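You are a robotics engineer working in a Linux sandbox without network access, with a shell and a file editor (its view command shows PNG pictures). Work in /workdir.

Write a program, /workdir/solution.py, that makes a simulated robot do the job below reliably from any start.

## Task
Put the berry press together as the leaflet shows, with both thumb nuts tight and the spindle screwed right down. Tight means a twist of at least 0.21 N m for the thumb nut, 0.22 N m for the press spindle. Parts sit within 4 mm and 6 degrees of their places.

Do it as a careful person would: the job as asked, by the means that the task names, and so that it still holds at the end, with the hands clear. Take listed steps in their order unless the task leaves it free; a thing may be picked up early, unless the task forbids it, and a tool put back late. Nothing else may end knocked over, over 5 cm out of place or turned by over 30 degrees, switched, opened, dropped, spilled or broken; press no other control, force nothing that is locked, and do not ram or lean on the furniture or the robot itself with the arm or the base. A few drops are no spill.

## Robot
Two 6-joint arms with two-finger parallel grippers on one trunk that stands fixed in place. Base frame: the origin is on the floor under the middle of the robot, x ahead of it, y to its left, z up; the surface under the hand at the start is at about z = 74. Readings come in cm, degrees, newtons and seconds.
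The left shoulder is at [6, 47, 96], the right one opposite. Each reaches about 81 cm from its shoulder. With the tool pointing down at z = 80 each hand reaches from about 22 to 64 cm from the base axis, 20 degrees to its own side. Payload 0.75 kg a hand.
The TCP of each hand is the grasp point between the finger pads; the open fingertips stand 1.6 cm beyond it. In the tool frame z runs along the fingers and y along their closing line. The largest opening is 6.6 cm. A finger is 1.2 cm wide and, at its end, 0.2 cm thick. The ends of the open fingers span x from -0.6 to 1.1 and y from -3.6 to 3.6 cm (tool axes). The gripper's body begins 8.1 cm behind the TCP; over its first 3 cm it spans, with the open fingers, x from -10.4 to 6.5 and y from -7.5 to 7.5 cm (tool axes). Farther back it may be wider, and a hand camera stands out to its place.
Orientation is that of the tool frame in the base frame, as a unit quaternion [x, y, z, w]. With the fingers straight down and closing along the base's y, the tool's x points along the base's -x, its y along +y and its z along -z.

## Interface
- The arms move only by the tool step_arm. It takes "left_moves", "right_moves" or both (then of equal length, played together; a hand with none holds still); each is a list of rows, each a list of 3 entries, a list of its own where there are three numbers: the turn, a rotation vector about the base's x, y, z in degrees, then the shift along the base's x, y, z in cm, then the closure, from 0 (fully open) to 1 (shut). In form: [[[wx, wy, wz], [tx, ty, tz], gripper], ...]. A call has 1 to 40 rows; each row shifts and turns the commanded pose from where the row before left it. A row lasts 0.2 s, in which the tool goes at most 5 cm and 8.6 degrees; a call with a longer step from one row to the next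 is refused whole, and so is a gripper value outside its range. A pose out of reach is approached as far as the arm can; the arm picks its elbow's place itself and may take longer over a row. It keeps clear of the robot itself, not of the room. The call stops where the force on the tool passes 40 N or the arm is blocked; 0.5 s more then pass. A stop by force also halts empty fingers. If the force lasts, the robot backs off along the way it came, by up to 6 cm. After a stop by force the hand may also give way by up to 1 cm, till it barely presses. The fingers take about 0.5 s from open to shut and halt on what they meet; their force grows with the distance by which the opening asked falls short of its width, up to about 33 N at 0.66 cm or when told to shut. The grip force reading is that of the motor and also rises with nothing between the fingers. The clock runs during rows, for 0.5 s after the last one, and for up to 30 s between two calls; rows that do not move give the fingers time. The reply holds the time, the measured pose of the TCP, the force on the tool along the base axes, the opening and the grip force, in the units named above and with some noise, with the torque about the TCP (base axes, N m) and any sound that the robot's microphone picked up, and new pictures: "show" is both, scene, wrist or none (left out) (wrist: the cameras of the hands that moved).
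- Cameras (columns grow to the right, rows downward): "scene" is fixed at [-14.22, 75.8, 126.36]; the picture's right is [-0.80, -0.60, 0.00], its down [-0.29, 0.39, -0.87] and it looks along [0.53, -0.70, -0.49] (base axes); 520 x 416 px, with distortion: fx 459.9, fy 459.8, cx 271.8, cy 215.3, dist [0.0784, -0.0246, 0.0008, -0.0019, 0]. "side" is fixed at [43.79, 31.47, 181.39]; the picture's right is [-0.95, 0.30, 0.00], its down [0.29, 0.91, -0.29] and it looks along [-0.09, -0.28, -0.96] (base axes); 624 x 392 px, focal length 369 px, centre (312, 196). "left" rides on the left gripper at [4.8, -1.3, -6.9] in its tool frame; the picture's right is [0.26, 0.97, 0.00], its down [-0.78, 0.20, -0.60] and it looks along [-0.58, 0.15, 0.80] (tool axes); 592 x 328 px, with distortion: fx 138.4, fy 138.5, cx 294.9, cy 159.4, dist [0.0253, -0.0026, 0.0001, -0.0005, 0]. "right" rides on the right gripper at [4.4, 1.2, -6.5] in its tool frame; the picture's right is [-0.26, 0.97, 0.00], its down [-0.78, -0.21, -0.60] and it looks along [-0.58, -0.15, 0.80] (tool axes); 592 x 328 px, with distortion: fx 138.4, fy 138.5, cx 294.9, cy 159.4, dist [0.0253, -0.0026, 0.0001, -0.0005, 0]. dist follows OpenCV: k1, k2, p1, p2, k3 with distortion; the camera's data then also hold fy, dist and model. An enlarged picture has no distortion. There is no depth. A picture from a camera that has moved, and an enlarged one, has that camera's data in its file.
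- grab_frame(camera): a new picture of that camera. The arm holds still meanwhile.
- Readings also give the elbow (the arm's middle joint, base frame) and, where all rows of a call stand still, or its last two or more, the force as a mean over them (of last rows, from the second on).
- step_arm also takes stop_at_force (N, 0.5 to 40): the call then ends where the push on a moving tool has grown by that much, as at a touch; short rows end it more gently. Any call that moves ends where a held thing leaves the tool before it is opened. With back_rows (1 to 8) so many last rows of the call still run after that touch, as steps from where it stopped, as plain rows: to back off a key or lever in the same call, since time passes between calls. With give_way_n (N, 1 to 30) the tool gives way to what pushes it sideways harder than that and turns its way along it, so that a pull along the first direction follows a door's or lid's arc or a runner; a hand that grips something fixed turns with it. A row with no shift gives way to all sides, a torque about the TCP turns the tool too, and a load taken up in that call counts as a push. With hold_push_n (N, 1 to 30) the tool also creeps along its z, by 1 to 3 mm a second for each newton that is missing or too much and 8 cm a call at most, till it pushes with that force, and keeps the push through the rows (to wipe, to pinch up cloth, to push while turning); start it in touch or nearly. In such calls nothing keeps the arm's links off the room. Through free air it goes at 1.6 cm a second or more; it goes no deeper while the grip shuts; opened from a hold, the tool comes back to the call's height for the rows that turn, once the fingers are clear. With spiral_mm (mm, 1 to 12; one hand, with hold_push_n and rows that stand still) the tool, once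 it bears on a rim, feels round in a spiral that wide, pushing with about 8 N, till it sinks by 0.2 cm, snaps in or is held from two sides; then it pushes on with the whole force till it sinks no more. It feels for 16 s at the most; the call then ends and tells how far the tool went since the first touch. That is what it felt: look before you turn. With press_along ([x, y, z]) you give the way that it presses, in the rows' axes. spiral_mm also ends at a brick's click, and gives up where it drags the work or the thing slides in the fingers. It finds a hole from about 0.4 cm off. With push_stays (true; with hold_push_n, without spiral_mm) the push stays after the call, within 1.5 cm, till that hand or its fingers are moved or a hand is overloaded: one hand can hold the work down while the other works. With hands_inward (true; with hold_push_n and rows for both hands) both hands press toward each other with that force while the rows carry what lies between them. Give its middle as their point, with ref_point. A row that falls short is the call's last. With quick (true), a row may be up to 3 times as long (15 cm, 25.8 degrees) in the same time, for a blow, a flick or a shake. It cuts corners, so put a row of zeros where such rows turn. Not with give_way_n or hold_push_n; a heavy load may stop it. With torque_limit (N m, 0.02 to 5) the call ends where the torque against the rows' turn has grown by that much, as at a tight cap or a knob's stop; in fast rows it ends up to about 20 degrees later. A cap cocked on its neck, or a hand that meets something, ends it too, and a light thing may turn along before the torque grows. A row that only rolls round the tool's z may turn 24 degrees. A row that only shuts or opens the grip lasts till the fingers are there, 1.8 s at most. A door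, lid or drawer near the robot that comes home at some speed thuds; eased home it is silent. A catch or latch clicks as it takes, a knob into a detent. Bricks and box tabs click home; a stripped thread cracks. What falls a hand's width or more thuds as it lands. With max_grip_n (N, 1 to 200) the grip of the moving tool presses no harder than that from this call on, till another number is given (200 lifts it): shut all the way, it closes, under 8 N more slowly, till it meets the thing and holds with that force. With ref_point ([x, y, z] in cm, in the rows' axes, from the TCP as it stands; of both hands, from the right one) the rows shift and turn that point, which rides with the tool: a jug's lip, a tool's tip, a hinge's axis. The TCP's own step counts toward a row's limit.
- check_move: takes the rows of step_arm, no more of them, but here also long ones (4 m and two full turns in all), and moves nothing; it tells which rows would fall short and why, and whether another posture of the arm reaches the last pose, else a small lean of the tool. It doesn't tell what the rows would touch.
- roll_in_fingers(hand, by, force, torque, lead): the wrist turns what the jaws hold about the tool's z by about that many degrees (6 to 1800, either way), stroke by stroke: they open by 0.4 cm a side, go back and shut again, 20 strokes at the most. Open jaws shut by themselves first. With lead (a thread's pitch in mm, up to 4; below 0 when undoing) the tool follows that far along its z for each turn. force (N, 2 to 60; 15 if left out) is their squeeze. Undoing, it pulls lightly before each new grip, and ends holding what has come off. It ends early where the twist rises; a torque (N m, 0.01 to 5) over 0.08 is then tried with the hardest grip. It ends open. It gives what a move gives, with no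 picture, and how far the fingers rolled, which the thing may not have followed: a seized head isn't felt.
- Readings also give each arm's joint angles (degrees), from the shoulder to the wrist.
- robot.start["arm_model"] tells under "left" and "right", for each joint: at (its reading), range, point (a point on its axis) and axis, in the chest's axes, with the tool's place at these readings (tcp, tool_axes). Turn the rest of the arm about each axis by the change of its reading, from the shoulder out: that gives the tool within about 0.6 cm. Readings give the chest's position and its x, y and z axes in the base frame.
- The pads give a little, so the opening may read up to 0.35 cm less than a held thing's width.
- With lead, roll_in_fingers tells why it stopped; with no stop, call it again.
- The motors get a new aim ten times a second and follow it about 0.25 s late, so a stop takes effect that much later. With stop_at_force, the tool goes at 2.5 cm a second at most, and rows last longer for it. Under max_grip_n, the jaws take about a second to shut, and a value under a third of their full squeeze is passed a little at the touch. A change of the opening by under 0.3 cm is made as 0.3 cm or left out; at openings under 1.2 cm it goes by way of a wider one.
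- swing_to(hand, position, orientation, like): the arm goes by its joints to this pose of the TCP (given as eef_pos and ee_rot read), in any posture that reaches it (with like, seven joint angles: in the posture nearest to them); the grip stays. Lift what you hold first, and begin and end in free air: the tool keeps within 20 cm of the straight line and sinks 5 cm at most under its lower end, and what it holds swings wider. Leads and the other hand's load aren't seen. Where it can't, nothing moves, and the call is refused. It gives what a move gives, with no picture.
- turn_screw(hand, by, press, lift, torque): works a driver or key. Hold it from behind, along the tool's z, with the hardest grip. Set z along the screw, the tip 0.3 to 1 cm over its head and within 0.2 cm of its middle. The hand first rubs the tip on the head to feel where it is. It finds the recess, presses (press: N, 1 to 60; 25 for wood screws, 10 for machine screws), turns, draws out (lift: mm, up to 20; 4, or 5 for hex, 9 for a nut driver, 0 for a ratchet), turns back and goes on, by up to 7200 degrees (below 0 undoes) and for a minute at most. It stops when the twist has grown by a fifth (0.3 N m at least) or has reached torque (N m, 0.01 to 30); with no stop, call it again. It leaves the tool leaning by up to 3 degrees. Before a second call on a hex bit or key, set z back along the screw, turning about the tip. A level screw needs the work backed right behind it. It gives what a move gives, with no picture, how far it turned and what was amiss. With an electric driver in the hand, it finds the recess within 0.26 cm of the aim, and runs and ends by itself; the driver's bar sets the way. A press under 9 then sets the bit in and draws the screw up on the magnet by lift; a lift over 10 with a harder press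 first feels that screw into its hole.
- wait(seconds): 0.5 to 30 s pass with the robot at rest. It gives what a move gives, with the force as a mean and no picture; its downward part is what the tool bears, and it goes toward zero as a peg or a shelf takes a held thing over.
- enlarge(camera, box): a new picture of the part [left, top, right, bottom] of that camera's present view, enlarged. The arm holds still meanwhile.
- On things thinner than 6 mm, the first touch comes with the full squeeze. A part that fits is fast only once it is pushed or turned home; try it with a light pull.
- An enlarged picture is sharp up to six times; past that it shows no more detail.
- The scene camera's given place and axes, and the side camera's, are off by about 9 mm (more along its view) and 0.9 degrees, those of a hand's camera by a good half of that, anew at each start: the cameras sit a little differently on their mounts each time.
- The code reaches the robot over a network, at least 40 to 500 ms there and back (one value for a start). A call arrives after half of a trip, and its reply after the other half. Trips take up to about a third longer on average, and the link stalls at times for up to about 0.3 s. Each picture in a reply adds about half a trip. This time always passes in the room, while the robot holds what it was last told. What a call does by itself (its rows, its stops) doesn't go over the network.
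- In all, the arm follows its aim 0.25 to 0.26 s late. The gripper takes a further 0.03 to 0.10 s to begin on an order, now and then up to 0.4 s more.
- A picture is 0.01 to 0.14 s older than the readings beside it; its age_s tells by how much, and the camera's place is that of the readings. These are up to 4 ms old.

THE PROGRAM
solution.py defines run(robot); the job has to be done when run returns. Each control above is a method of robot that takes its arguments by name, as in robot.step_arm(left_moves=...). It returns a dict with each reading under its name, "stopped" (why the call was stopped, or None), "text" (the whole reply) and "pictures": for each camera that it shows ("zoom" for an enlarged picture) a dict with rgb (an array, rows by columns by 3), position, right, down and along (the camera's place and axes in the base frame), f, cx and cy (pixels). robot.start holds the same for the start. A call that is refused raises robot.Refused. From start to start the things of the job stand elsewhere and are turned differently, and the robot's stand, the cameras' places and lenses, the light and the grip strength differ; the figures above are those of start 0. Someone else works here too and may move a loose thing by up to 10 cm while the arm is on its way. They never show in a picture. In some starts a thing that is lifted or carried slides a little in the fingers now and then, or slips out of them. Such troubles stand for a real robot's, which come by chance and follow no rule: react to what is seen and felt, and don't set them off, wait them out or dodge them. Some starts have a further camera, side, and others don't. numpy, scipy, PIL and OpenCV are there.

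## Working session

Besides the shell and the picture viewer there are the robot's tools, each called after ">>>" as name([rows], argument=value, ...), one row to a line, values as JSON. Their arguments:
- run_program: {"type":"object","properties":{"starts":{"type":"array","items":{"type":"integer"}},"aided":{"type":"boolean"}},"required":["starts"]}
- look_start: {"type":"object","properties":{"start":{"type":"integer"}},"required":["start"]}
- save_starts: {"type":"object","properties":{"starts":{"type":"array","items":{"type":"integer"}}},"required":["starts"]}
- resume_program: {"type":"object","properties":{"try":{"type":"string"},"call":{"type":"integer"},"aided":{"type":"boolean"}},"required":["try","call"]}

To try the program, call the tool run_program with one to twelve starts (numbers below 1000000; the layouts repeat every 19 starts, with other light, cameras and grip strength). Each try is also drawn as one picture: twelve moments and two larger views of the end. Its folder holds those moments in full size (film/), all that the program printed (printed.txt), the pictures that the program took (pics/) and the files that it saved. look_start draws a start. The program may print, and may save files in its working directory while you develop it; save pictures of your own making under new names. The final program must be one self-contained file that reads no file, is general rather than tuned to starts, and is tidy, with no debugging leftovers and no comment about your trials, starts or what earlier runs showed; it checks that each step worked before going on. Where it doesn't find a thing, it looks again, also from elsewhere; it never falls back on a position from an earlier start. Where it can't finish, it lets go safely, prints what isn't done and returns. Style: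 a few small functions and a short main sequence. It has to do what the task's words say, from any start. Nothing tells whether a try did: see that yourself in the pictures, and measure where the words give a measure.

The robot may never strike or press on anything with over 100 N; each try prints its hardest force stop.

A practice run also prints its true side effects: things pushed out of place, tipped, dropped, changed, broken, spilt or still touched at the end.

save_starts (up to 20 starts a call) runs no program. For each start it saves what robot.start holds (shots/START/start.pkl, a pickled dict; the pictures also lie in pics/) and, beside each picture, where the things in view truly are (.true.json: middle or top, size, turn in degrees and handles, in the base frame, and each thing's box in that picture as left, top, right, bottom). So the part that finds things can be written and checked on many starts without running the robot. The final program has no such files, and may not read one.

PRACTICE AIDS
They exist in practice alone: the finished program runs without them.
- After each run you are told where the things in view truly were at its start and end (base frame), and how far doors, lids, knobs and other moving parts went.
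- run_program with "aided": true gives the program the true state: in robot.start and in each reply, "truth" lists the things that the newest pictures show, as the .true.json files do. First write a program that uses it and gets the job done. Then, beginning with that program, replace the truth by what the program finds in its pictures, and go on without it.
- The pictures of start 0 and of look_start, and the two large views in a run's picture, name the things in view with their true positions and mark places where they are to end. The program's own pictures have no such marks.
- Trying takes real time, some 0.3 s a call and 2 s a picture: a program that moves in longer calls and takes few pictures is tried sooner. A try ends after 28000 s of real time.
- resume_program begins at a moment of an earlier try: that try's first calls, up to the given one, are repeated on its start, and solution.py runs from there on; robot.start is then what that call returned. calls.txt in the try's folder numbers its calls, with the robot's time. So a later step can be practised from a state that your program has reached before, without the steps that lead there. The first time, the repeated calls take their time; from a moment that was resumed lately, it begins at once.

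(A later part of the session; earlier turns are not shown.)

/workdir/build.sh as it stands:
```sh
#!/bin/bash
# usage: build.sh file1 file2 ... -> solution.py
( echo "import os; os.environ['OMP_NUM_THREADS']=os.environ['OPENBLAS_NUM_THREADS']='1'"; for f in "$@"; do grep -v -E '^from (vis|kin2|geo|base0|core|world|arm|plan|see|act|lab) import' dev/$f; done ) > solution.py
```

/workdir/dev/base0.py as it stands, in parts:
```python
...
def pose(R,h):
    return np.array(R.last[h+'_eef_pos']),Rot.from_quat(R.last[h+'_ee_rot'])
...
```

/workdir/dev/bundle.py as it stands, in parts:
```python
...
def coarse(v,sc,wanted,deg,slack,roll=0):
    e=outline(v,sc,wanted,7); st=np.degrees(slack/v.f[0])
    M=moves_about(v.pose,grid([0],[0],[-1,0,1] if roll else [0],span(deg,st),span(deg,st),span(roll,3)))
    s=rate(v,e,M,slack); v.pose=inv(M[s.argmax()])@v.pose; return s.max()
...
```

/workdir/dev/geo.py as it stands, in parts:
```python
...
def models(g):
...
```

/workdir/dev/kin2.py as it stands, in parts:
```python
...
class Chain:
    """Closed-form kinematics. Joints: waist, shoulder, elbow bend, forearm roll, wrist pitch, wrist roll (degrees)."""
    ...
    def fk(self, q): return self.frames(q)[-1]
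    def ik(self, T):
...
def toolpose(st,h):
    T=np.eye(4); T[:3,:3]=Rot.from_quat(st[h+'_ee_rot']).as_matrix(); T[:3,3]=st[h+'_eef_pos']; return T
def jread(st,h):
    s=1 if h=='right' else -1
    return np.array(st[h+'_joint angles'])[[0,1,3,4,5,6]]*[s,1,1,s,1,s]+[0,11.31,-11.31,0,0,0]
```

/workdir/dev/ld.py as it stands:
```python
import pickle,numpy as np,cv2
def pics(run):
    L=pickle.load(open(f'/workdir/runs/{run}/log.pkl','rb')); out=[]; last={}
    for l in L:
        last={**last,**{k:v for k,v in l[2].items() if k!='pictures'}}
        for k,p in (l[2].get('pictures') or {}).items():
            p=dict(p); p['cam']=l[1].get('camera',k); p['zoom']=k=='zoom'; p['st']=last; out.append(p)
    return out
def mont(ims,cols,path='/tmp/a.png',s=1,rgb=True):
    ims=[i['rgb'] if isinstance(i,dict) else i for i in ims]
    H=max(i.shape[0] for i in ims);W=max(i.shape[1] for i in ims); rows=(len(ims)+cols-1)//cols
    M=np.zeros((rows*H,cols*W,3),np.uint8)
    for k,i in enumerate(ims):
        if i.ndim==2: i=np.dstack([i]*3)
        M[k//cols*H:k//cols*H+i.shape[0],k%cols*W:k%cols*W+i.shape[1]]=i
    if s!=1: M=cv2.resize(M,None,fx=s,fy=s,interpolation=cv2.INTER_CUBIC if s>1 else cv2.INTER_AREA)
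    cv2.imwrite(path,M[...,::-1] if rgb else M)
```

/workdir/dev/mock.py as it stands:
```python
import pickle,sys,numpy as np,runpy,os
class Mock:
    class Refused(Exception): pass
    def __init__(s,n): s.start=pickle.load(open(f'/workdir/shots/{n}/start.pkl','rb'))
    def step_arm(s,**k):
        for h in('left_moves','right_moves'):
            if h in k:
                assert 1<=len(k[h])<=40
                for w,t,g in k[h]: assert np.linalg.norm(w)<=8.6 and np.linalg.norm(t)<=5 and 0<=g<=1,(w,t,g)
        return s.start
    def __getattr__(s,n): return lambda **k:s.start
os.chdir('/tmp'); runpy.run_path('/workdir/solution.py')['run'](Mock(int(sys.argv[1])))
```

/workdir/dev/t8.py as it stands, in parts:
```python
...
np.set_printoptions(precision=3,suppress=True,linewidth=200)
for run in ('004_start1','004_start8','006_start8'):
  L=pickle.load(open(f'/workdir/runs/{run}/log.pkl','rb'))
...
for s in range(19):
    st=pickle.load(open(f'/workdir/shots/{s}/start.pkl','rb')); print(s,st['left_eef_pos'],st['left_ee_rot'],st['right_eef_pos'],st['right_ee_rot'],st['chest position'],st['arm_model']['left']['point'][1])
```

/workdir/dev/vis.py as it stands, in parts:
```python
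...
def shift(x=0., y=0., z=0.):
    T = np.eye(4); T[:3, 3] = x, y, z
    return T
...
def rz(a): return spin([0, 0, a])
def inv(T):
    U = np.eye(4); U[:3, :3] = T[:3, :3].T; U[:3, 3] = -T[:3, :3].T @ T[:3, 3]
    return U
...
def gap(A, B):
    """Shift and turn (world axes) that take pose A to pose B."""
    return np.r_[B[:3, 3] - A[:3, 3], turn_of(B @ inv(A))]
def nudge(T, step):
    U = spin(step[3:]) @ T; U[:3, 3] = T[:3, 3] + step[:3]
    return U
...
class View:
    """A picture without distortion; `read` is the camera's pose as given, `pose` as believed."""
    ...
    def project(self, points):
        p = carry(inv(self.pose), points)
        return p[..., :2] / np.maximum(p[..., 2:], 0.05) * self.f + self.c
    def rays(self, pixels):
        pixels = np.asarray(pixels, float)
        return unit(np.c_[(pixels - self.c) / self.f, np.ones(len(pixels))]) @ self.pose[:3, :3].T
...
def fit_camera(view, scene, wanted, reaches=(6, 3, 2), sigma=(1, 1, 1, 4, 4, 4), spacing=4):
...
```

>>> run_program(starts=[1,8])

```text
start 1: the program ran to its end; ended at 260 s after 152 calls; force stops 0; side effects: none; picture: runs/008_start1/film.png
truly, at the start (base frame, cm): oak stave middle [37.5, 19.0, 79.3], turned -90.0 degrees; oak stave middle [37.5, 24.5, 79.3], turned -90.0 degrees; oak stave middle [37.5, 30.0, 79.3], turned -90.0 degrees; oak stave middle [37.5, 35.5, 79.3], turned -90.0 degrees; oak stave middle [44.5, 19.0, 79.3], turned -90.0 degrees; oak stave middle [44.5, 24.5, 79.3], turned -90.0 degrees; oak stave middle [44.5, 30.0, 79.3], turned -90.0 degrees; oak stave middle [44.5, 35.5, 79.3], turned -90.0 degrees; basket hoop middle [40.5, -18.5, 76.0], turned -90.0 degrees; press ram middle [37.2, -30.8, 79.9], turned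 46.0 degrees; press beam middle [30.2, 4.3, 76.2], turned -93.0 degrees; hollow post middle [52.5, 22.0, 80.7], turned -90.0 degrees; hollow post middle [52.5, 30.0, 80.7], turned -90.0 degrees; thumb nut middle [25.0, -12.4, 75.3], turned 88.0 degrees; thumb nut middle [24.6, -30.8, 75.0], turned -88.0 degrees; press spindle middle [46.2, -29.6, 76.3], turned 161.0 degrees
truly, at the end (base frame, cm): oak stave middle [37.5, 19.0, 79.3], turned -90.0 degrees; oak stave middle [37.5, 24.5, 79.3], turned -90.0 degrees; oak stave middle [37.5, 30.0, 79.3], turned -90.0 degrees; oak stave middle [37.5, 35.5, 79.3], turned -90.0 degrees; oak stave middle [44.5, 19.0, 79.3], turned -90.0 degrees; oak stave middle [44.5, 24.5, 79.3], turned -90.0 degrees; oak stave middle [44.5, 30.0, 79.3], turned -90.0 degrees; oak stave middle [44.5, 35.5, 79.3], turned -90.0 degrees; basket hoop middle [40.5, -18.5, 76.0], turned -90.0 degrees; press ram middle [37.2, -30.8, 79.9], turned 46.0 degrees; press beam middle [30.2, 4.3, 76.2], turned -93.0 degrees; hollow post middle [52.5, 22.0, 80.7], turned -90.0 degrees; hollow post middle [52.5, 30.0, 80.7], turned -90.0 degrees; thumb nut middle [25.0, -12.4, 75.3], turned 88.0 degrees; thumb nut middle [24.6, -30.8, 75.0], turned -88.0 degrees; press spindle middle [46.2, -29.6, 76.3], turned 161.0 degrees
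[-22.    40.88  47.5    0.    91.61   0.  ]
[-22.    60.34  18.44  -0.   101.22  60.  ]
[-22.    51.77  39.44   0.    58.79  -0.  ]
[-22.    52.03  45.05   0.    37.92   0.  ]
[-13.13  47.91  48.1  -30.73  65.03  62.38]
[-22.    13.54  88.14  -0.    68.32 -60.  ]
[-30.87  47.91  48.1   30.73  65.03 -62.38]
[-22.    52.07  48.2   -0.    24.73   0.  ]

start 8: the program ran to its end; ended at 242 s after 152 calls; force stops 0; side effects: none; picture: runs/008_start8/film.png
truly, at the start (base frame, cm): oak stave middle [32.5, 19.0, 79.3], turned -90.0 degrees; oak stave middle [32.5, 24.5, 79.3], turned -90.0 degrees; oak stave middle [32.5, 30.0, 79.3], turned -90.0 degrees; oak stave middle [32.5, 35.5, 79.3], turned -90.0 degrees; oak stave middle [39.5, 19.0, 79.3], turned -90.0 degrees; oak stave middle [39.5, 24.5, 79.3], turned -90.0 degrees; oak stave middle [39.5, 30.0, 79.3], turned -90.0 degrees; oak stave middle [39.5, 35.5, 79.3], turned -90.0 degrees; basket hoop middle [33.3, -19.3, 76.0], turned 176.0 degrees; press ram middle [24.4, -39.0, 79.5], turned -169.0 degrees; press beam middle [25.0, 27.0, 76.2], turned -90.0 degrees; hollow post middle [47.5, 22.0, 80.7], turned -90.0 degrees; hollow post middle [47.5, 30.0, 80.7], turned -90.0 degrees; thumb nut middle [20.0, -28.0, 75.3], turned 54.0 degrees; thumb nut middle [35.6, -32.6, 76.0], turned 156.0 degrees; press spindle middle [45.0, -31.0, 78.9], turned -90.0 degrees
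truly, at the end (base frame, cm): oak stave middle [32.5, 19.0, 79.3], turned -90.0 degrees; oak stave middle [32.5, 24.5, 79.3], turned -90.0 degrees; oak stave middle [32.5, 30.0, 79.3], turned -90.0 degrees; oak stave middle [32.5, 35.5, 79.3], turned -90.0 degrees; oak stave middle [39.5, 19.0, 79.3], turned -90.0 degrees; oak stave middle [39.5, 24.5, 79.3], turned -90.0 degrees; oak stave middle [39.5, 30.0, 79.3], turned -90.0 degrees; oak stave middle [39.5, 35.5, 79.3], turned -90.0 degrees; basket hoop middle [33.3, -19.3, 76.0], turned 176.0 degrees; press ram middle [24.4, -39.0, 79.5], turned -169.0 degrees; press beam middle [25.0, 27.0, 76.2], turned -90.0 degrees; hollow post middle [47.5, 22.0, 80.7], turned -90.0 degrees; hollow post middle [47.5, 30.0, 80.7], turned -90.0 degrees; thumb nut middle [20.0, -28.0, 75.3], turned 54.0 degrees; thumb nut middle [35.6, -32.6, 76.0], turned 156.0 degrees; press spindle middle [45.0, -31.0, 78.9], turned -90.0 degrees
[-22.    40.86  47.52   0.    91.62  -0.  ]
[-22.   60.3  18.5   0.  101.2  60. ]
[-22.    51.73  39.5   -0.    58.78   0.  ]
[-22.    51.98  45.12   0.    37.9   -0.  ]
[-13.12  47.88  48.14 -30.74  65.03  62.39]
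[-22.    13.51  88.15   0.    68.34 -60.  ]
[-30.88  47.88  48.14  30.74  65.03 -62.39]
[-22.    52.03  48.26  -0.    24.71  -0.  ]
```

```bash
cd /workdir/dev; cat > t9.py <<'E'
import pickle; from kin2 import *
np.set_printoptions(precision=2,suppress=True,linewidth=200)
st,D=pickle.load(open('/workdir/runs/008_start1/d.pkl','rb')); h='right'; C=Chain(st,h)
def jac(q):
    T=C.fk(q); return np.array([gap(T,C.fk(q+1e-3*e))/1e-3 for e in np.eye(6)]).T
t0=0;qp=jread(st,h)
for i,(t,Q,r) in enumerate(D[:104]):
    q=jread(r,h); J=jac(q); tau=(J[:3].T@r[h+'_contact_force'])/100/np.radians(1)+J[3:].T@r[h+'_ft_torque']
    if i<13 or 26<=i<39: print(len(Q[h]),round(t-t0,1),'e',Q[h][-1]-q,'dq',q-qp,'tau',tau)
    t0=t;qp=q
E
python t9.py
```

```text
32 7.0 e [ 0.4   0.26  0.03 -1.   -0.69  0.1 ] dq [-39.1  12.3  -7.4   1.2  -5.4 -60.5] tau [-0.16 -0.48  0.34 -0.16  0.72  0.02]
3 1.3 e [ 0.77  0.21  0.18 -0.93 -0.41  0.55] dq [ 0.   1.4  0.6  0.3 -0.8  0. ] tau [-0.3  -1.2  -0.37 -0.23  0.41 -0.01]
5 1.7 e [ 0.3  -1.84  0.53 -1.   -0.99  0.4 ] dq [-0.4 -1.1 -2.1 -0.8  1.8 -0.9] tau [ 0.07  2.03  0.69  0.08 -0.64 -0.  ]
9 2.5 e [ 0.52  0.41 -0.22 -0.88 -0.36  0.55] dq [ 0.9  1.8  0.5  1.  -2.2  1.2] tau [ 0.22 -1.64 -1.17  0.04 -0.07 -0.  ]
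9 2.4 e [ 0.15 -1.14  0.03 -1.05 -0.24  0.  ] dq [-1.  -3.4  2.5 -1.2  1.8 -1.1] tau [-0.33 -0.48 -3.56 -0.04 -3.12  0.03]
2 1.1 e [ 0.34  0.2  -0.77 -0.67 -0.48  0.48] dq [ 0.6  0.  -0.3  0.4 -1.   0.7] tau [ 0.08  1.06  2.66 -0.09  1.97 -0.01]
3 1.3 e [ 0.12  0.42 -0.3  -0.83 -0.13  0.14] dq [ 0.   1.1 -0.1  0.5  0.1  0.1] tau [ 0.06 -0.02  1.11 -0.1   0.93  0.02]
3 1.3 e [ 0.52  0.08 -0.1  -1.37 -0.65  0.36] dq [ 0.   0.7 -0.3 -0.2  0.3 -0.3] tau [0.04 1.17 3.42 0.09 2.35 0.  ]
2 1.1 e [ 0.31  0.19 -0.24 -0.74 -0.58  0.28] dq [ 0.   0.3 -1.1  0.   0.1  0.4] tau [-0.32  1.08  3.52 -0.27  2.69  0.02]
3 1.3 e [ 0.5  -0.62  0.07 -1.09 -0.52  0.31] dq [ 0.1  0.  -0.1 -0.3 -0.1 -0.1] tau [-0.22  0.96  1.04 -0.    0.51 -0.03]
9 2.4 e [ 0.29  0.29 -0.2  -0.83 -0.32  0.27] dq [-0.1  0.3  0.5  0.2 -0.9  0. ] tau [ 0.2  -0.06  1.29 -0.02  1.1   0.04]
9 2.5 e [ 0.27  0.01  0.03 -0.84 -0.76  0.28] dq [-0.2  0.1 -0.8  0.2  0.6 -0.3] tau [0.45 1.19 3.4  0.06 2.39 0.01]
3 1.3 e [ 0.18 -0.56  0.44 -0.92 -0.31  0.33] dq [0.  0.  0.1 0.  0.1 0. ] tau [ 0.12 -0.63 -1.54 -0.05 -1.21 -0.01]
32 7.1 e [ 0.3  -1.75  0.26 -1.4  -0.81  1.  ] dq [ -0.3  -5.8  17.2   1.2 -39.8 -61.3] tau [ 0.81  1.02 -1.54  0.1  -1.95 -0.06]
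3 1.3 e [ 0.48 -0.2  -0.49 -1.23 -0.04  1.15] dq [ 0.2 -0.2  1.5  0.2 -1.3  0.3] tau [-0.71 -1.31 -2.14 -0.31 -1.33 -0.06]
9 2.5 e [ 0.4  -1.75 -0.14 -1.6  -0.71  1.  ] dq [-0.8 -1.6 -2.1 -0.5  1.9 -0.9] tau [-0.1   2.86  0.79  0.06 -0.61  0.06]
2 1.0 e [ 0.32 -0.    0.31 -0.98 -0.79  1.05] dq [ 1.2  2.3 -0.7  0.5 -1.5  1.3] tau [-0.32 -1.38  0.11 -0.16  0.78 -0.04]
5 1.7 e [ 0.55 -1.85  0.36 -1.85 -0.36  1.3 ] dq [-1.6 -3.1  2.7 -0.5  1.5 -1.9] tau [-0.21 -0.1  -3.65  0.04 -3.48  0.06]
3 1.3 e [ 0.63  0.24 -0.59 -1.61 -0.43  1.5 ] dq [ 0.7  1.4 -0.5  0.6 -1.5  0.4] tau [ 0.05  0.68  2.46 -0.12  2.12 -0.05]
5 1.7 e [ 0.57 -1.4  -0.02 -1.66 -0.57  1.3 ] dq [ 0.2  0.2 -1.2 -0.4  0.3  0.2] tau [ 0.62  2.21  2.22  0.13  1.05 -0.03]
9 2.5 e [ 0.58 -0.09 -0.2  -1.51 -0.17  1.21] dq [ 0.1  0.6  0.  -0.1 -0.2  0. ] tau [-0.32 -0.65  0.65 -0.08  1.02  0.02]
5 1.7 e [ 0.29 -2.1   0.45 -1.05 -0.7   0.99] dq [ 0.1 -0.6  0.   0.   0.3  0.5] tau [ 0.25  0.25 -2.67 -0.04 -2.52 -0.06]
9 2.4 e [ 0.35 -1.73 -0.11 -1.65 -0.17  1.24] dq [-0.3 -0.4  1.2  0.1 -0.6  0.3] tau [ 0.22 -0.73 -4.18 -0.02 -3.5  -0.03]
9 2.5 e [ 0.27 -0.22 -0.44 -1.41 -0.14  0.97] dq [-0.1  1.1  0.  -0.2  0.  -0.2] tau [ 0.23  1.3   3.44 -0.01  2.56 -0.02]
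2 1.1 e [ 0.53 -0.96  0.17 -1.37 -0.54  1.08] dq [ 0.4  0.  -0.5  0.   0.3 -0.5] tau [ 0.32 -0.46 -1.17 -0.01 -0.79 -0.04]
9 2.5 e [ 0.42 -1.31 -0.04 -1.6  -0.5   1.37] dq [-0.4  0.   0.   0.5  0.4  0.2] tau [ 0.03  0.65 -0.75 -0.05 -0.96 -0.01]
```

```bash
cd /workdir/dev; cat > t9.py <<'E'
import pickle; from kin2 import *
from scipy.optimize import least_squares
np.set_printoptions(precision=2,suppress=True,linewidth=200)
for run in ('008_start1','008_start8'):
 st,D=pickle.load(open(f'/workdir/runs/{run}/d.pkl','rb'))
 for h in('left','right'):
  C=Chain(st,h); T0=toolpose(st,h); N=np.diag([-1.,1,-1,1]); fix=inv(T0)[:3,:3]@N[:3,:3]
  def true_cmd(q):
      T=C.fk(q); T[:3,:3]=T[:3,:3]@fix; return C.ik(T)
  Qc=[np.array([true_cmd(q) for q in Q[h]]) for t,Q,r in D]; q=np.array([jread(r,h) for t,Q,r in D]); ts=np.array([d[0] for d in D])
  dt=.05
  def sim(p):
      b,tau,t2,lag=p[:6],np.exp(p[6:12]),np.exp(p[12:18]),0.1; out=[]; off=p[18:].reshape(8,6)
      idx=np.arange(8)*13
      x=q[idx].copy()
      for k in range(1,13):
          n=np.array([len(Qc[i+k]) for i in idx]); T=ts[idx+k]-ts[idx+k-1]; idle=np.maximum(T-n*.2-.5,0)
          prev=np.array([Qc[i+k-1][-1] for i in idx]); new=np.array([Qc[i+k][-1] for i in idx])
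          for t in np.arange(0,T.max(),dt):
              c=prev+(new-prev)*np.clip((t-idle-lag)/.4,0,1)[:,None]; e=c+off-x; s=np.clip(e,-b,b)
              x=x+((t<T)[:,None])*(s*dt/tau+(e-s)*(1-np.exp(-dt/t2)))
          out.append(x-q[idx+k]); x=x+.5*(q[idx+k]-x)
      return np.array(out)
  # joints are independent: perturb all six at once
  p=np.r_[.25,.9,.5,.25,.35,.3,np.full(6,2.3),np.full(6,-2),np.array([np.mean([q[i*13+k]-Qc[i*13+k][-1] for k in range(1,13)],0) for i in range(8)]).ravel()]
  for it in range(8):
      r=sim(p).reshape(-1,6); J=[]
      for k in range(11):
          d=np.zeros(66); d[6*k:6*k+6]=.01; J.append((sim(p+d).reshape(-1,6)-r)/.01)
      J=np.array(J)
      for j in range(6):
          A=J[:,:,j].T; p[j::6]-=np.clip(np.linalg.solve(A.T@A+.01*np.eye(11),A.T@r[:,j]),-.5,.5)
  print(run,h,'b',p[:6],'tau',np.exp(p[6:12]),'t2',np.exp(p[12:18]),'rms',r.std(0))
  if h=='right': print(p[18:].reshape(8,6))
E
python t9.py
```

```text
008_start1 left b [0.13 0.89 0.45 0.44 0.31 0.09] tau [45.23 43.73  2.34  0.82  1.45  4.2 ] t2 [0.04 0.05 0.25 0.11 0.02 0.02] rms [0.08 0.3  0.61 0.17 0.36 0.2 ]
008_start1 right b [ 0.13  0.89 -0.    0.14  0.13  0.07] tau [ 3.73 30.19  6.05 34.65  1.46 14.7 ] t2 [0.03 0.08 0.33 0.06 0.03 0.25] rms [0.11 0.25 0.43 0.2  0.3  0.2 ]
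[[-0.    0.81 -0.32  0.05  0.84 -0.21]
 [ 0.04  1.2  -0.87 -0.15  1.09 -0.24]
 [-0.1   1.13 -0.37  0.18  0.87 -0.42]
 [-0.06  1.15 -0.22  0.4   0.97 -0.52]
 [-0.05  1.01 -0.45 -0.2   1.18  0.36]
 [-0.06  0.61 -0.73  0.36  1.54 -0.47]
 [ 0.08  0.47  0.26  0.19  0.49 -0.61]
 [-0.13  0.86  0.1   0.45  0.78 -0.72]]
008_start8 left b [0.15 0.89 0.04 0.11 0.1  0.12] tau [ 7.06 24.8   2.48  1.82  2.79 13.34] t2 [0.03 0.15 0.01 0.19 0.05 0.2 ] rms [0.08 0.27 0.54 0.15 0.32 0.16]
008_start8 right b [0.08 0.92 0.28 0.13 0.14 0.15] tau [18.49 50.32  6.78 66.37  0.88  1.07] t2 [0.05 0.22 0.03 0.18 0.11 0.03] rms [0.08 0.19 0.29 0.16 0.25 0.2 ]
[[-0.07  1.32 -1.4   0.26  1.52 -0.27]
 [ 0.03  1.98 -2.51 -0.05  1.91 -0.21]
 [-0.12  1.47 -1.37  0.42  1.59 -0.57]
 [-0.13  1.11 -0.63  0.61  1.24 -0.83]
 [-0.12  1.55 -1.53 -0.21  1.78  0.47]
 [-0.2   0.89 -1.31  0.33  1.89 -0.65]
 [-0.04  1.03 -0.56  0.4   0.71 -1.05]
 [-0.2   1.05 -0.69  0.97  1.24 -1.17]]
```

```bash
cd /workdir/dev; cat > t10.py <<'E'
from bundle import *; from geo import *; from kin2 import *
G,_,objs=pickle.load(open('G2.pkl','rb')); M=models(G)
for run,O in(('008_start1',shift(45,2,75.2)),('008_start8',shift(40,2,75.2))):
    L=pickle.load(open(f'/workdir/runs/{run}/log.pkl','rb')); sc=[(M['base'],O),(M['board'],O)]; D=None; line=''
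    for l in L[1:]:
        if l[0]!='grab_frame':
            if l[0]=='step_arm': print(line); line=f"step {len(l[1]['right_moves'])} t={l[2]['t']}: "
            continue
        p=l[2]['pictures']['right']; v=View(p)
        if D is None: coarse(v,sc,[0,1],12,3,6)
        else: v.pose=nudge(v.read,D)
        for rr in(6,5,4,3,3,2,2): q=fit_camera(v,sc,[0,1],(rr,))
        d=gap(v.read,v.pose)
        if D is None: D=d; print(l[2].keys(),d)
        line+=f" {(d-D)[2]:.2f}/{v.read[2,3]:.1f}"+('' if q>.4 else '?')
    print(line)
E
python t10.py; tail -12 ../runs/008_start1/calls.txt | cut -c1-100
```

```text
dict_keys(['stopped', 'text', 'taken', 'pictures']) [-0.38 -0.12  0.67  5.69  3.71 -5.26]
 0.00/103.0?
step 1 t=230.4:  -0.18/106.8? -0.19/106.9? -0.12/106.9? -0.12/106.9? -0.10/106.9? -0.10/106.9? -0.12/106.9? -0.12/106.9? -0.08/107.0?
step 1 t=237.5:  -0.06/103.4? -0.04/103.4? -0.02/103.4? -0.05/103.4? -0.05/103.4? -0.04/103.4? -0.03/103.4? -0.03/103.4? -0.02/103.4?
step 5 t=245.4:  -0.13/107.2? -0.09/107.2? -0.19/107.2? -0.14/107.2? -0.10/107.2? -0.14/107.2? -0.18/107.2? -0.15/107.2? -0.10/107.3?
step 5 t=253.2:  -0.04/104.1? -0.07/104.1? -0.02/104.1? -0.01/104.1? -0.09/104.1? -0.05/104.1? -0.02/104.1? 0.05/104.1? 0.05/104.0?
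dict_keys(['stopped', 'text', 'taken', 'pictures']) [-0.4   0.06  0.3   2.52  1.03 -0.21]
 0.00/103.3?
step 1 t=219.5:  -0.35/107.1? -0.24/107.2? -0.13/107.2? -0.09/107.2? -0.16/107.2? -0.18/107.2? -0.13/107.2? -0.12/107.2? -0.09/107.3?
step 1 t=224.8:  0.08/103.5? -0.01/103.5? -0.07/103.5? -0.05/103.5? -0.07/103.5? -0.05/103.5? 0.02/103.5? 0.02/103.5? -0.03/103.5?
step 5 t=230.9:  -0.03/107.1? -0.11/107.1? -0.06/107.1? -0.06/107.1? -0.10/107.2? -0.06/107.2? -0.03/107.2? -0.02/107.2? -0.03/107.3?
step 5 t=237.1:  0.08/103.5? 0.07/103.5? 0.04/103.5? 0.06/103.5? 0.04/103.5? 0.04/103.5? 0.06/103.5? 0.04/103.5? 0.03/103.5?
141 251.4 s grab_frame
142 253.2 s step_arm
143 253.4 s grab_frame
144 253.7 s grab_frame
145 253.9 s grab_frame
146 254.2 s grab_frame
147 254.5 s grab_frame
148 254.8 s grab_frame
149 255.1 s grab_frame
150 255.4 s grab_frame
151 259.1 s wait
152 259.3 s grab_frame
```

```bash
cd /workdir/dev; cat > t9b.py <<'E'
import pickle; from kin2 import *
np.set_printoptions(precision=2,suppress=True,linewidth=200)
run='008_start8'; st,D=pickle.load(open(f'/workdir/runs/{run}/d.pkl','rb')); h='left'
C=Chain(st,h); T0=toolpose(st,h); N=np.diag([-1.,1,-1,1]); fix=inv(T0)[:3,:3]@N[:3,:3]
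def true_cmd(q):
    T=C.fk(q); T[:3,:3]=T[:3,:3]@fix; return C.ik(T)
for P in (0,5,3):
  G=true_cmd(D[P*13][1][h][-1]); print(G)
  for t,Q,r in D[P*13:P*13+13]:
    c=true_cmd(Q[h][-1]); q=jread(r,h); A=rz(-G[0])
    print(len(Q[h]),'c',(c-G)[[1,2,4]],'q',(q-G)[[1,2,4]],'cart c',gap(A@C.fk(G),A@C.fk(c))[[0,2,4]],'q',gap(A@C.fk(G),A@toolpose(r,h))[[0,2,4]],'F',(A[:3,:3]@r[h+'_contact_force'])[[0,2]].round(0))
E
python t9b.py
```

```text
[-21.82  40.35  48.37  -0.46  90.71   0.06]
32 c [0. 0. 0.] q [ 0.86 -1.38  1.69] cart c [0. 0. 0.] q [-0.07  0.04  1.05] F [-12.  -4.]
3 c [ 1.36  0.73 -0.51] q [ 1.66 -0.48  0.79] cart c [ 0.   -1.57  1.58] q [-0.06 -1.18  2.01] F [2. 3.]
5 c [-1.81 -0.97  0.68] q [ 0.16 -1.48  1.59] cart c [-0.09  2.1  -2.09] q [-0.08  0.62  0.29] F [ 6. -3.]
9 c [ 2.25 -1.23 -0.88] q [ 3.06 -2.38  0.39] cart c [ 0.86 -1.33  0.13] q [ 0.81 -1.38  0.98] F [-13.  -4.]
9 c [-2.69  1.48  1.06] q [-0.04 -0.68  2.59] cart c [-1.09  1.55 -0.14] q [-0.71  0.49  1.88] F [16.  2.]
2 c [ 1.29 -0.3   0.36] q [ 2.06 -1.68  2.09] cart c [ 0.05 -0.97  1.36] q [-0.08 -0.89  2.49] F [-11.  -2.]
3 c [-1.05 -0.15 -0.27] q [ 1.36 -1.58  1.29] cart c [ 0.06  1.   -1.47] q [ 0.16 -0.36  1.09] F [ 9. -1.]
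3 c [-0.97  0.74 -0.42] q [ 1.16 -0.58  0.79] cart c [-0.17  0.46 -0.66] q [-0.04 -0.68  1.25] F [17.  3.]
2 c [1.02 0.14 0.38] q [ 1.56 -0.78  1.59] cart c [-0.12 -0.96  1.55] q [-0.2  -0.91  2.4 ] F [-12.  -4.]
3 c [ 0.87 -0.49  0.4 ] q [ 1.66 -1.28  1.59] cart c [ 0.08 -0.5   0.78] q [-0.04 -0.79  2.02] F [-2.  0.]
9 c [-0.82  0.22  0.52] q [ 1.66 -1.18  1.79] cart c [-0.32  0.6  -0.08] q [-0.16 -0.76  2.22] F [ 9. -2.]
9 c [ 0.95  0.6  -0.28] q [ 1.56 -0.38  0.69] cart c [-0.05 -1.14  1.27] q [-0.04 -1.09  1.77] F [1. 2.]
3 c [-0.93 -0.16 -0.27] q [ 1.46 -0.98  0.89] cart c [ 0.08  0.9  -1.36] q [ 0.05 -0.7   1.36] F [ 5. -4.]
[-22.15  13.1   88.74   0.32  67.48 -60.38]
32 c [0. 0. 0.] q [ 1.21 -0.55  0.42] cart c [0. 0. 0.] q [ 0.14 -0.54  1.15] F [11. -0.]
3 c [ 1.35  0.75 -0.53] q [ 1.41 -0.25  0.52] cart c [-0.09 -1.34  1.58] q [ 0.01 -0.91  1.69] F [0. 4.]
3 c [-1.8 -1.   0.7] q [-0.59 -1.05  1.22] cart c [ 0.04  1.79 -2.1 ] q [-0.04  1.01 -0.45] F [ 3. -5.]
9 c [ 2.25 -1.23 -0.9 ] q [ 2.21 -1.25 -0.18] cart c [ 1.   -0.82  0.13] q [ 0.73 -0.79  0.79] F [-2.  1.]
3 c [-2.7   1.48  1.07] q [-1.39  0.55  1.72] cart c [-1.24  0.93 -0.14] q [-1.01  0.57  0.86] F [10.  0.]
2 c [-0.52  0.31  0.44] q [-0.79  0.35  1.22] cart c [-0.33  0.16  0.23] q [-0.67  0.25  0.75] F [-7. -2.]
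5 c [ 0.28 -0.    0.21] q [0.01 0.15 0.72] cart c [-0.05 -0.21  0.49] q [-0.36 -0.09  0.9 ] F [-7. -1.]
5 c [-1.32  0.52  0.46] q [0.01 0.15 1.22] cart c [-0.49  0.59 -0.34] q [-0.52 -0.13  1.28] F [ 2. -4.]
2 c [ 0.73 -0.51 -0.23] q [ 0.61 -0.35  0.42] cart c [ 0.36 -0.21 -0.  ] q [-0.01 -0.26  0.71] F [-7. -1.]
3 c [0.96 0.03 0.03] q [ 0.81 -0.35  0.42] cart c [ 0.04 -0.69  1.02] q [ 0.03 -0.4   0.82] F [1. 3.]
9 c [ 0.65 -0.02 -0.16] q [ 0.91 -0.35  0.62] cart c [ 0.11 -0.43  0.47] q [-0.03 -0.45  1.12] F [-1.  1.]
3 c [ 1.14 -0.36 -0.13] q [ 1.01 -0.35  0.42] cart c [ 0.28 -0.58  0.65] q [ 0.04 -0.48  1.12] F [-6. -0.]
3 c [-1.34  0.43 -0.3 ] q [ 0.01 -0.35  0.42] cart c [-0.19  0.7  -1.21] q [-0.04  0.12  0.07] F [ 8. -1.]
[-21.83  51.67  45.96  -0.97  36.8    0.78]
32 c [0. 0. 0.] q [ 1.24 -1.27  1.6 ] cart c [0. 0. 0.] q [-0.01 -0.83  1.51] F [7. 2.]
3 c [ 1.36  0.73 -0.51] q [ 2.24 -0.87  1.1 ] cart c [-0.11 -2.04  1.58] q [-0.03 -2.17  2.31] F [-5.  2.]
9 c [-1.81 -0.97  0.68] q [ 1.14 -2.57  2.3 ] cart c [ 0.04  2.73 -2.09] q [0.24 0.11 0.72] F [ 4. -5.]
3 c [ 2.25 -1.25 -0.87] q [ 2.74 -1.97 -0.1 ] cart c [ 0.62 -1.51  0.13] q [ 0.64 -1.65  0.51] F [-0.  3.]
3 c [-2.7   1.5   1.05] q [-0.26  0.43  2.  ] cart c [-0.82  1.78 -0.13] q [-0.69 -0.43  2.11] F [18. -2.]
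9 c [-1.28 -0.18  0.13] q [-0.16 -1.27  2.  ] cart c [-0.02  1.63 -1.33] q [-0.13  0.7   0.58] F [-8. -2.]
2 c [ 1.39 -0.79 -0.5 ] q [ 1.84 -1.27  0.6 ] cart c [ 0.38 -0.93  0.1 ] q [ 0.25 -1.27  1.11] F [-6.  2.]
3 c [-0.62  0.5  -0.41] q [ 1.74 -0.47  0.9 ] cart c [-0.07  0.45 -0.52] q [-0.09 -1.87  2.04] F [19. -1.]
5 c [ 0.12 -0.46 -0.25] q [ 1.84 -1.27  1.  ] cart c [ 0.21  0.27 -0.59] q [ 0.12 -1.42  1.56] F [-3. -3.]
9 c [-1.33  0.53  0.37] q [ 1.14 -0.47  1.2 ] cart c [-0.29  1.08 -0.43] q [-0.16 -1.19  1.79] F [17. -1.]
3 c [-0.86 -0.23 -0.09] q [ 1.14 -0.87  1.3 ] cart c [ 0.07  1.21 -1.17] q [-0.07 -0.98  1.52] F [ 4. -2.]
5 c [-0.87 -0.03  0.12] q [ 1.04 -0.77  1.  ] cart c [-0.04  1.03 -0.78] q [-0.03 -0.89  1.25] F [12. -1.]
3 c [-0.1  -0.36  0.5 ] q [ 1.04 -0.97  1.7 ] cart c [-0.01  0.27  0.04] q [-0.12 -0.91  1.69] F [-10.  -2.]
```

```bash
cd /workdir/dev
python - <<'E'
import pickle,numpy as np,cv2
from ld import mont
B={0:(45,7),7:(45,7),10:(45,7),1:(45,2),11:(45,2),2:(50,-8),3:(40,-8),15:(40,-8),4:(40,2),5:(40,2),8:(40,2),6:(55,-3),9:(45,-13),16:(45,-13),12:(45,-3),13:(45,-3),14:(55,2),17:(55,2),18:(45,-8)}
from vis import *
ims=[]
for s in (1,2,4,6,7,9,11,14,17,18):
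    st=pickle.load(open(f'/workdir/shots/{s}/start.pkl','rb')); v=View(st['pictures']['side'])
    X,Y=np.meshgrid(np.arange(80,10,-.25),np.arange(55,-60,-.25),indexing='ij'); P=v.project(np.stack([X,Y,np.full(X.shape,75.2)],-1)).astype(np.float32)
    im=cv2.remap(v.rgb,P,None,cv2.INTER_CUBIC); cv2.putText(im,str(s),(5,20),0,.7,(255,0,0),2); ims.append(im)
mont(ims,3)
E
```

```text
(no output)
```

View /tmp/a.png

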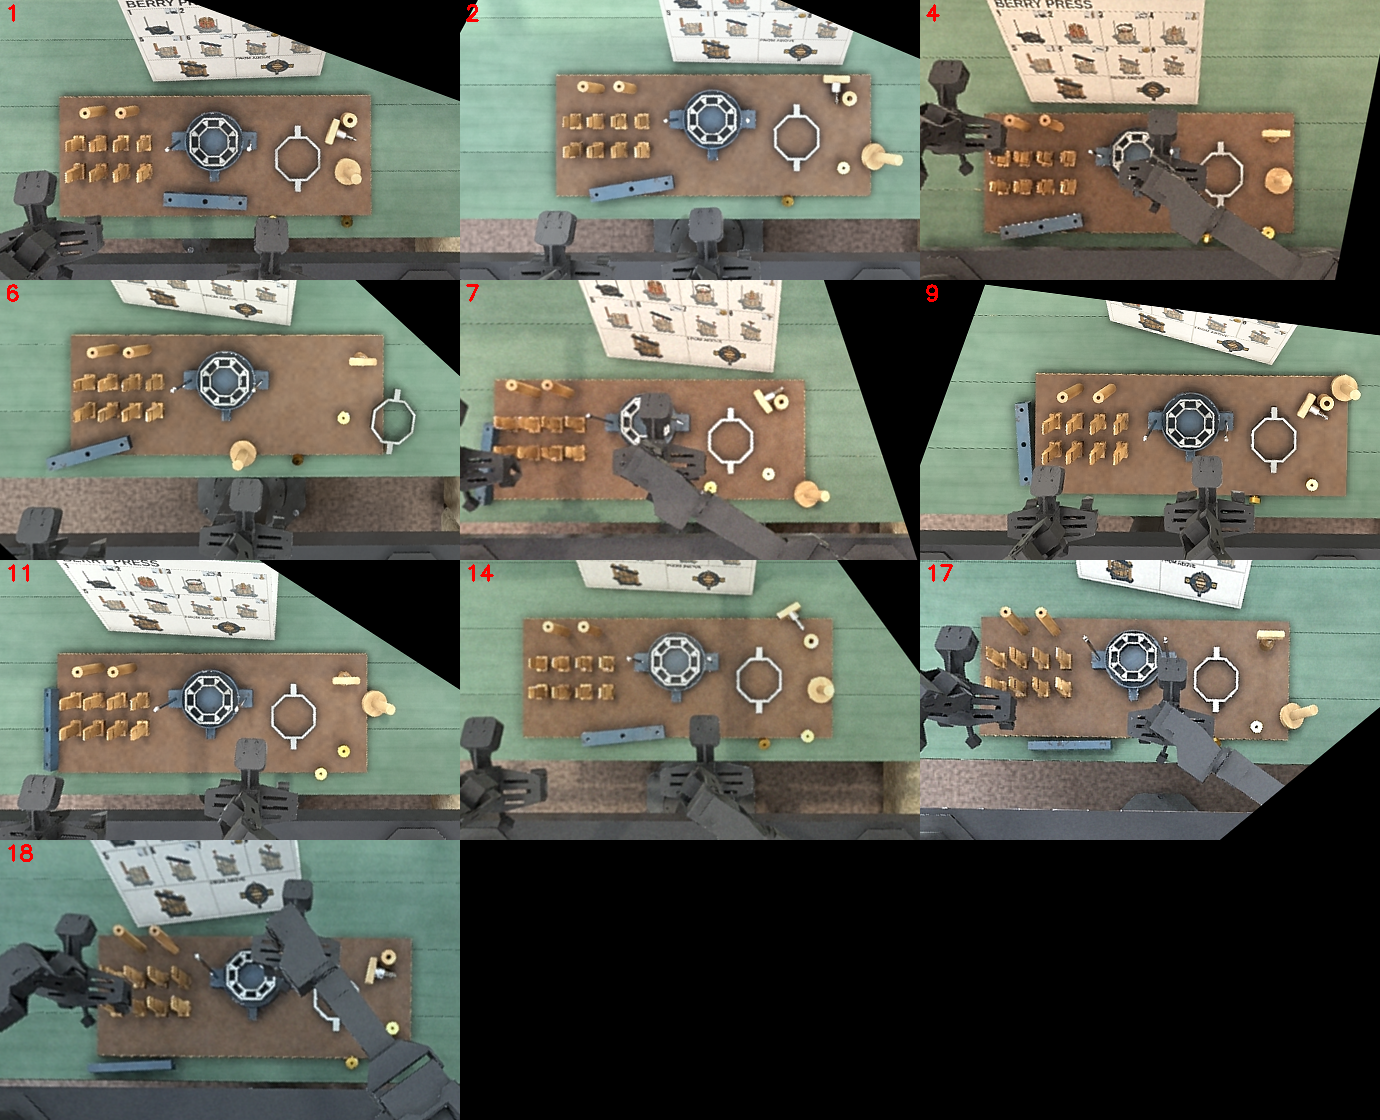

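```bash
cd /workdir/dev; python - <<'E'
import pickle,numpy as np,cv2
from vis import *; from ld import *
np.set_printoptions(precision=2,suppress=True,linewidth=200)
st=pickle.load(open('/workdir/shots/0/start.pkl','rb')); a=View(st['pictures']['scene']); b=View(st['pictures']['side'])
def tri(p,q):
    r=a.rays([p])[0]; s=b.rays([q])[0]; o=a.pose[:3,3]; u=b.pose[:3,3]
    t=np.linalg.lstsq(np.c_[r,-s],u-o,rcond=None)[0]; return o+t[0]*r-[45,7,75.2],u+t[1]*s-[45,7,75.2]
print(tri((42,117),(172,354)),tri((181,77),(119,181)))
for q in((211,193),(253,325)):
    s=b.rays([q])[0]; print(b.pose[:3,3]+s*(74-b.pose[2,3])/s[2]-[45,7,75.2])
P=pics('004_start1'); 
for p in P[26:30]: print(p['cam'],p['zoom'],p['along'],p['f'],p['cx'],p['cy'],list(p))
ims=[]
for z in(80,84,88):
  for s in (4,6,9):
    st=pickle.load(open(f'/workdir/shots/{s}/start.pkl','rb')); v=View(st['pictures']['side'])
    X,Y=np.meshgrid(np.arange(30,0,-.2),np.arange(45,-45,-.2),indexing='ij'); P=v.project(np.stack([X,Y,np.full(X.shape,z)],-1)).astype(np.float32)
    im=cv2.remap(v.rgb,P,None,cv2.INTER_CUBIC); cv2.putText(im,f'{s} z{z} camx{v.pose[0,3]:.0f}',(5,20),0,.6,(255,0,0),2); im[50,::4]=255; im[75,::4]=255; ims.append(im)
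mont(ims,3)
E
```

```text
(array([29.56, 25.52, 24.14]), array([28.9 , 24.31, 23.9 ])) (array([ 34.08, -15.56,  24.01]), array([ 33.22, -16.56,  24.15]))
[ 17.75 -16.86  -1.2 ]
[15.42 23.75 -1.2 ]
right False [ 0.58 -0.17 -0.8 ] 138.4 294.9 159.4 ['position', 'right', 'down', 'along', 'f', 'cx', 'cy', 'fy', 'dist', 'model', 'age_s', 'rgb', 'cam', 'zoom', 'st']
right True [ 0.58 -0.17 -0.8 ] 351.5 216.5 331.5 ['position', 'right', 'down', 'along', 'f', 'cx', 'cy', 'age_s', 'rgb', 'cam', 'zoom', 'st']
right False [ 0.58 -0.16 -0.8 ] 138.4 294.9 159.4 ['position', 'right', 'down', 'along', 'f', 'cx', 'cy', 'fy', 'dist', 'model', 'age_s', 'rgb', 'cam', 'zoom', 'st']
right True [ 0.58 -0.16 -0.8 ] 352.1 221.2 335.5 ['position', 'right', 'down', 'along', 'f', 'cx', 'cy', 'age_s', 'rgb', 'cam', 'zoom', 'st']
```

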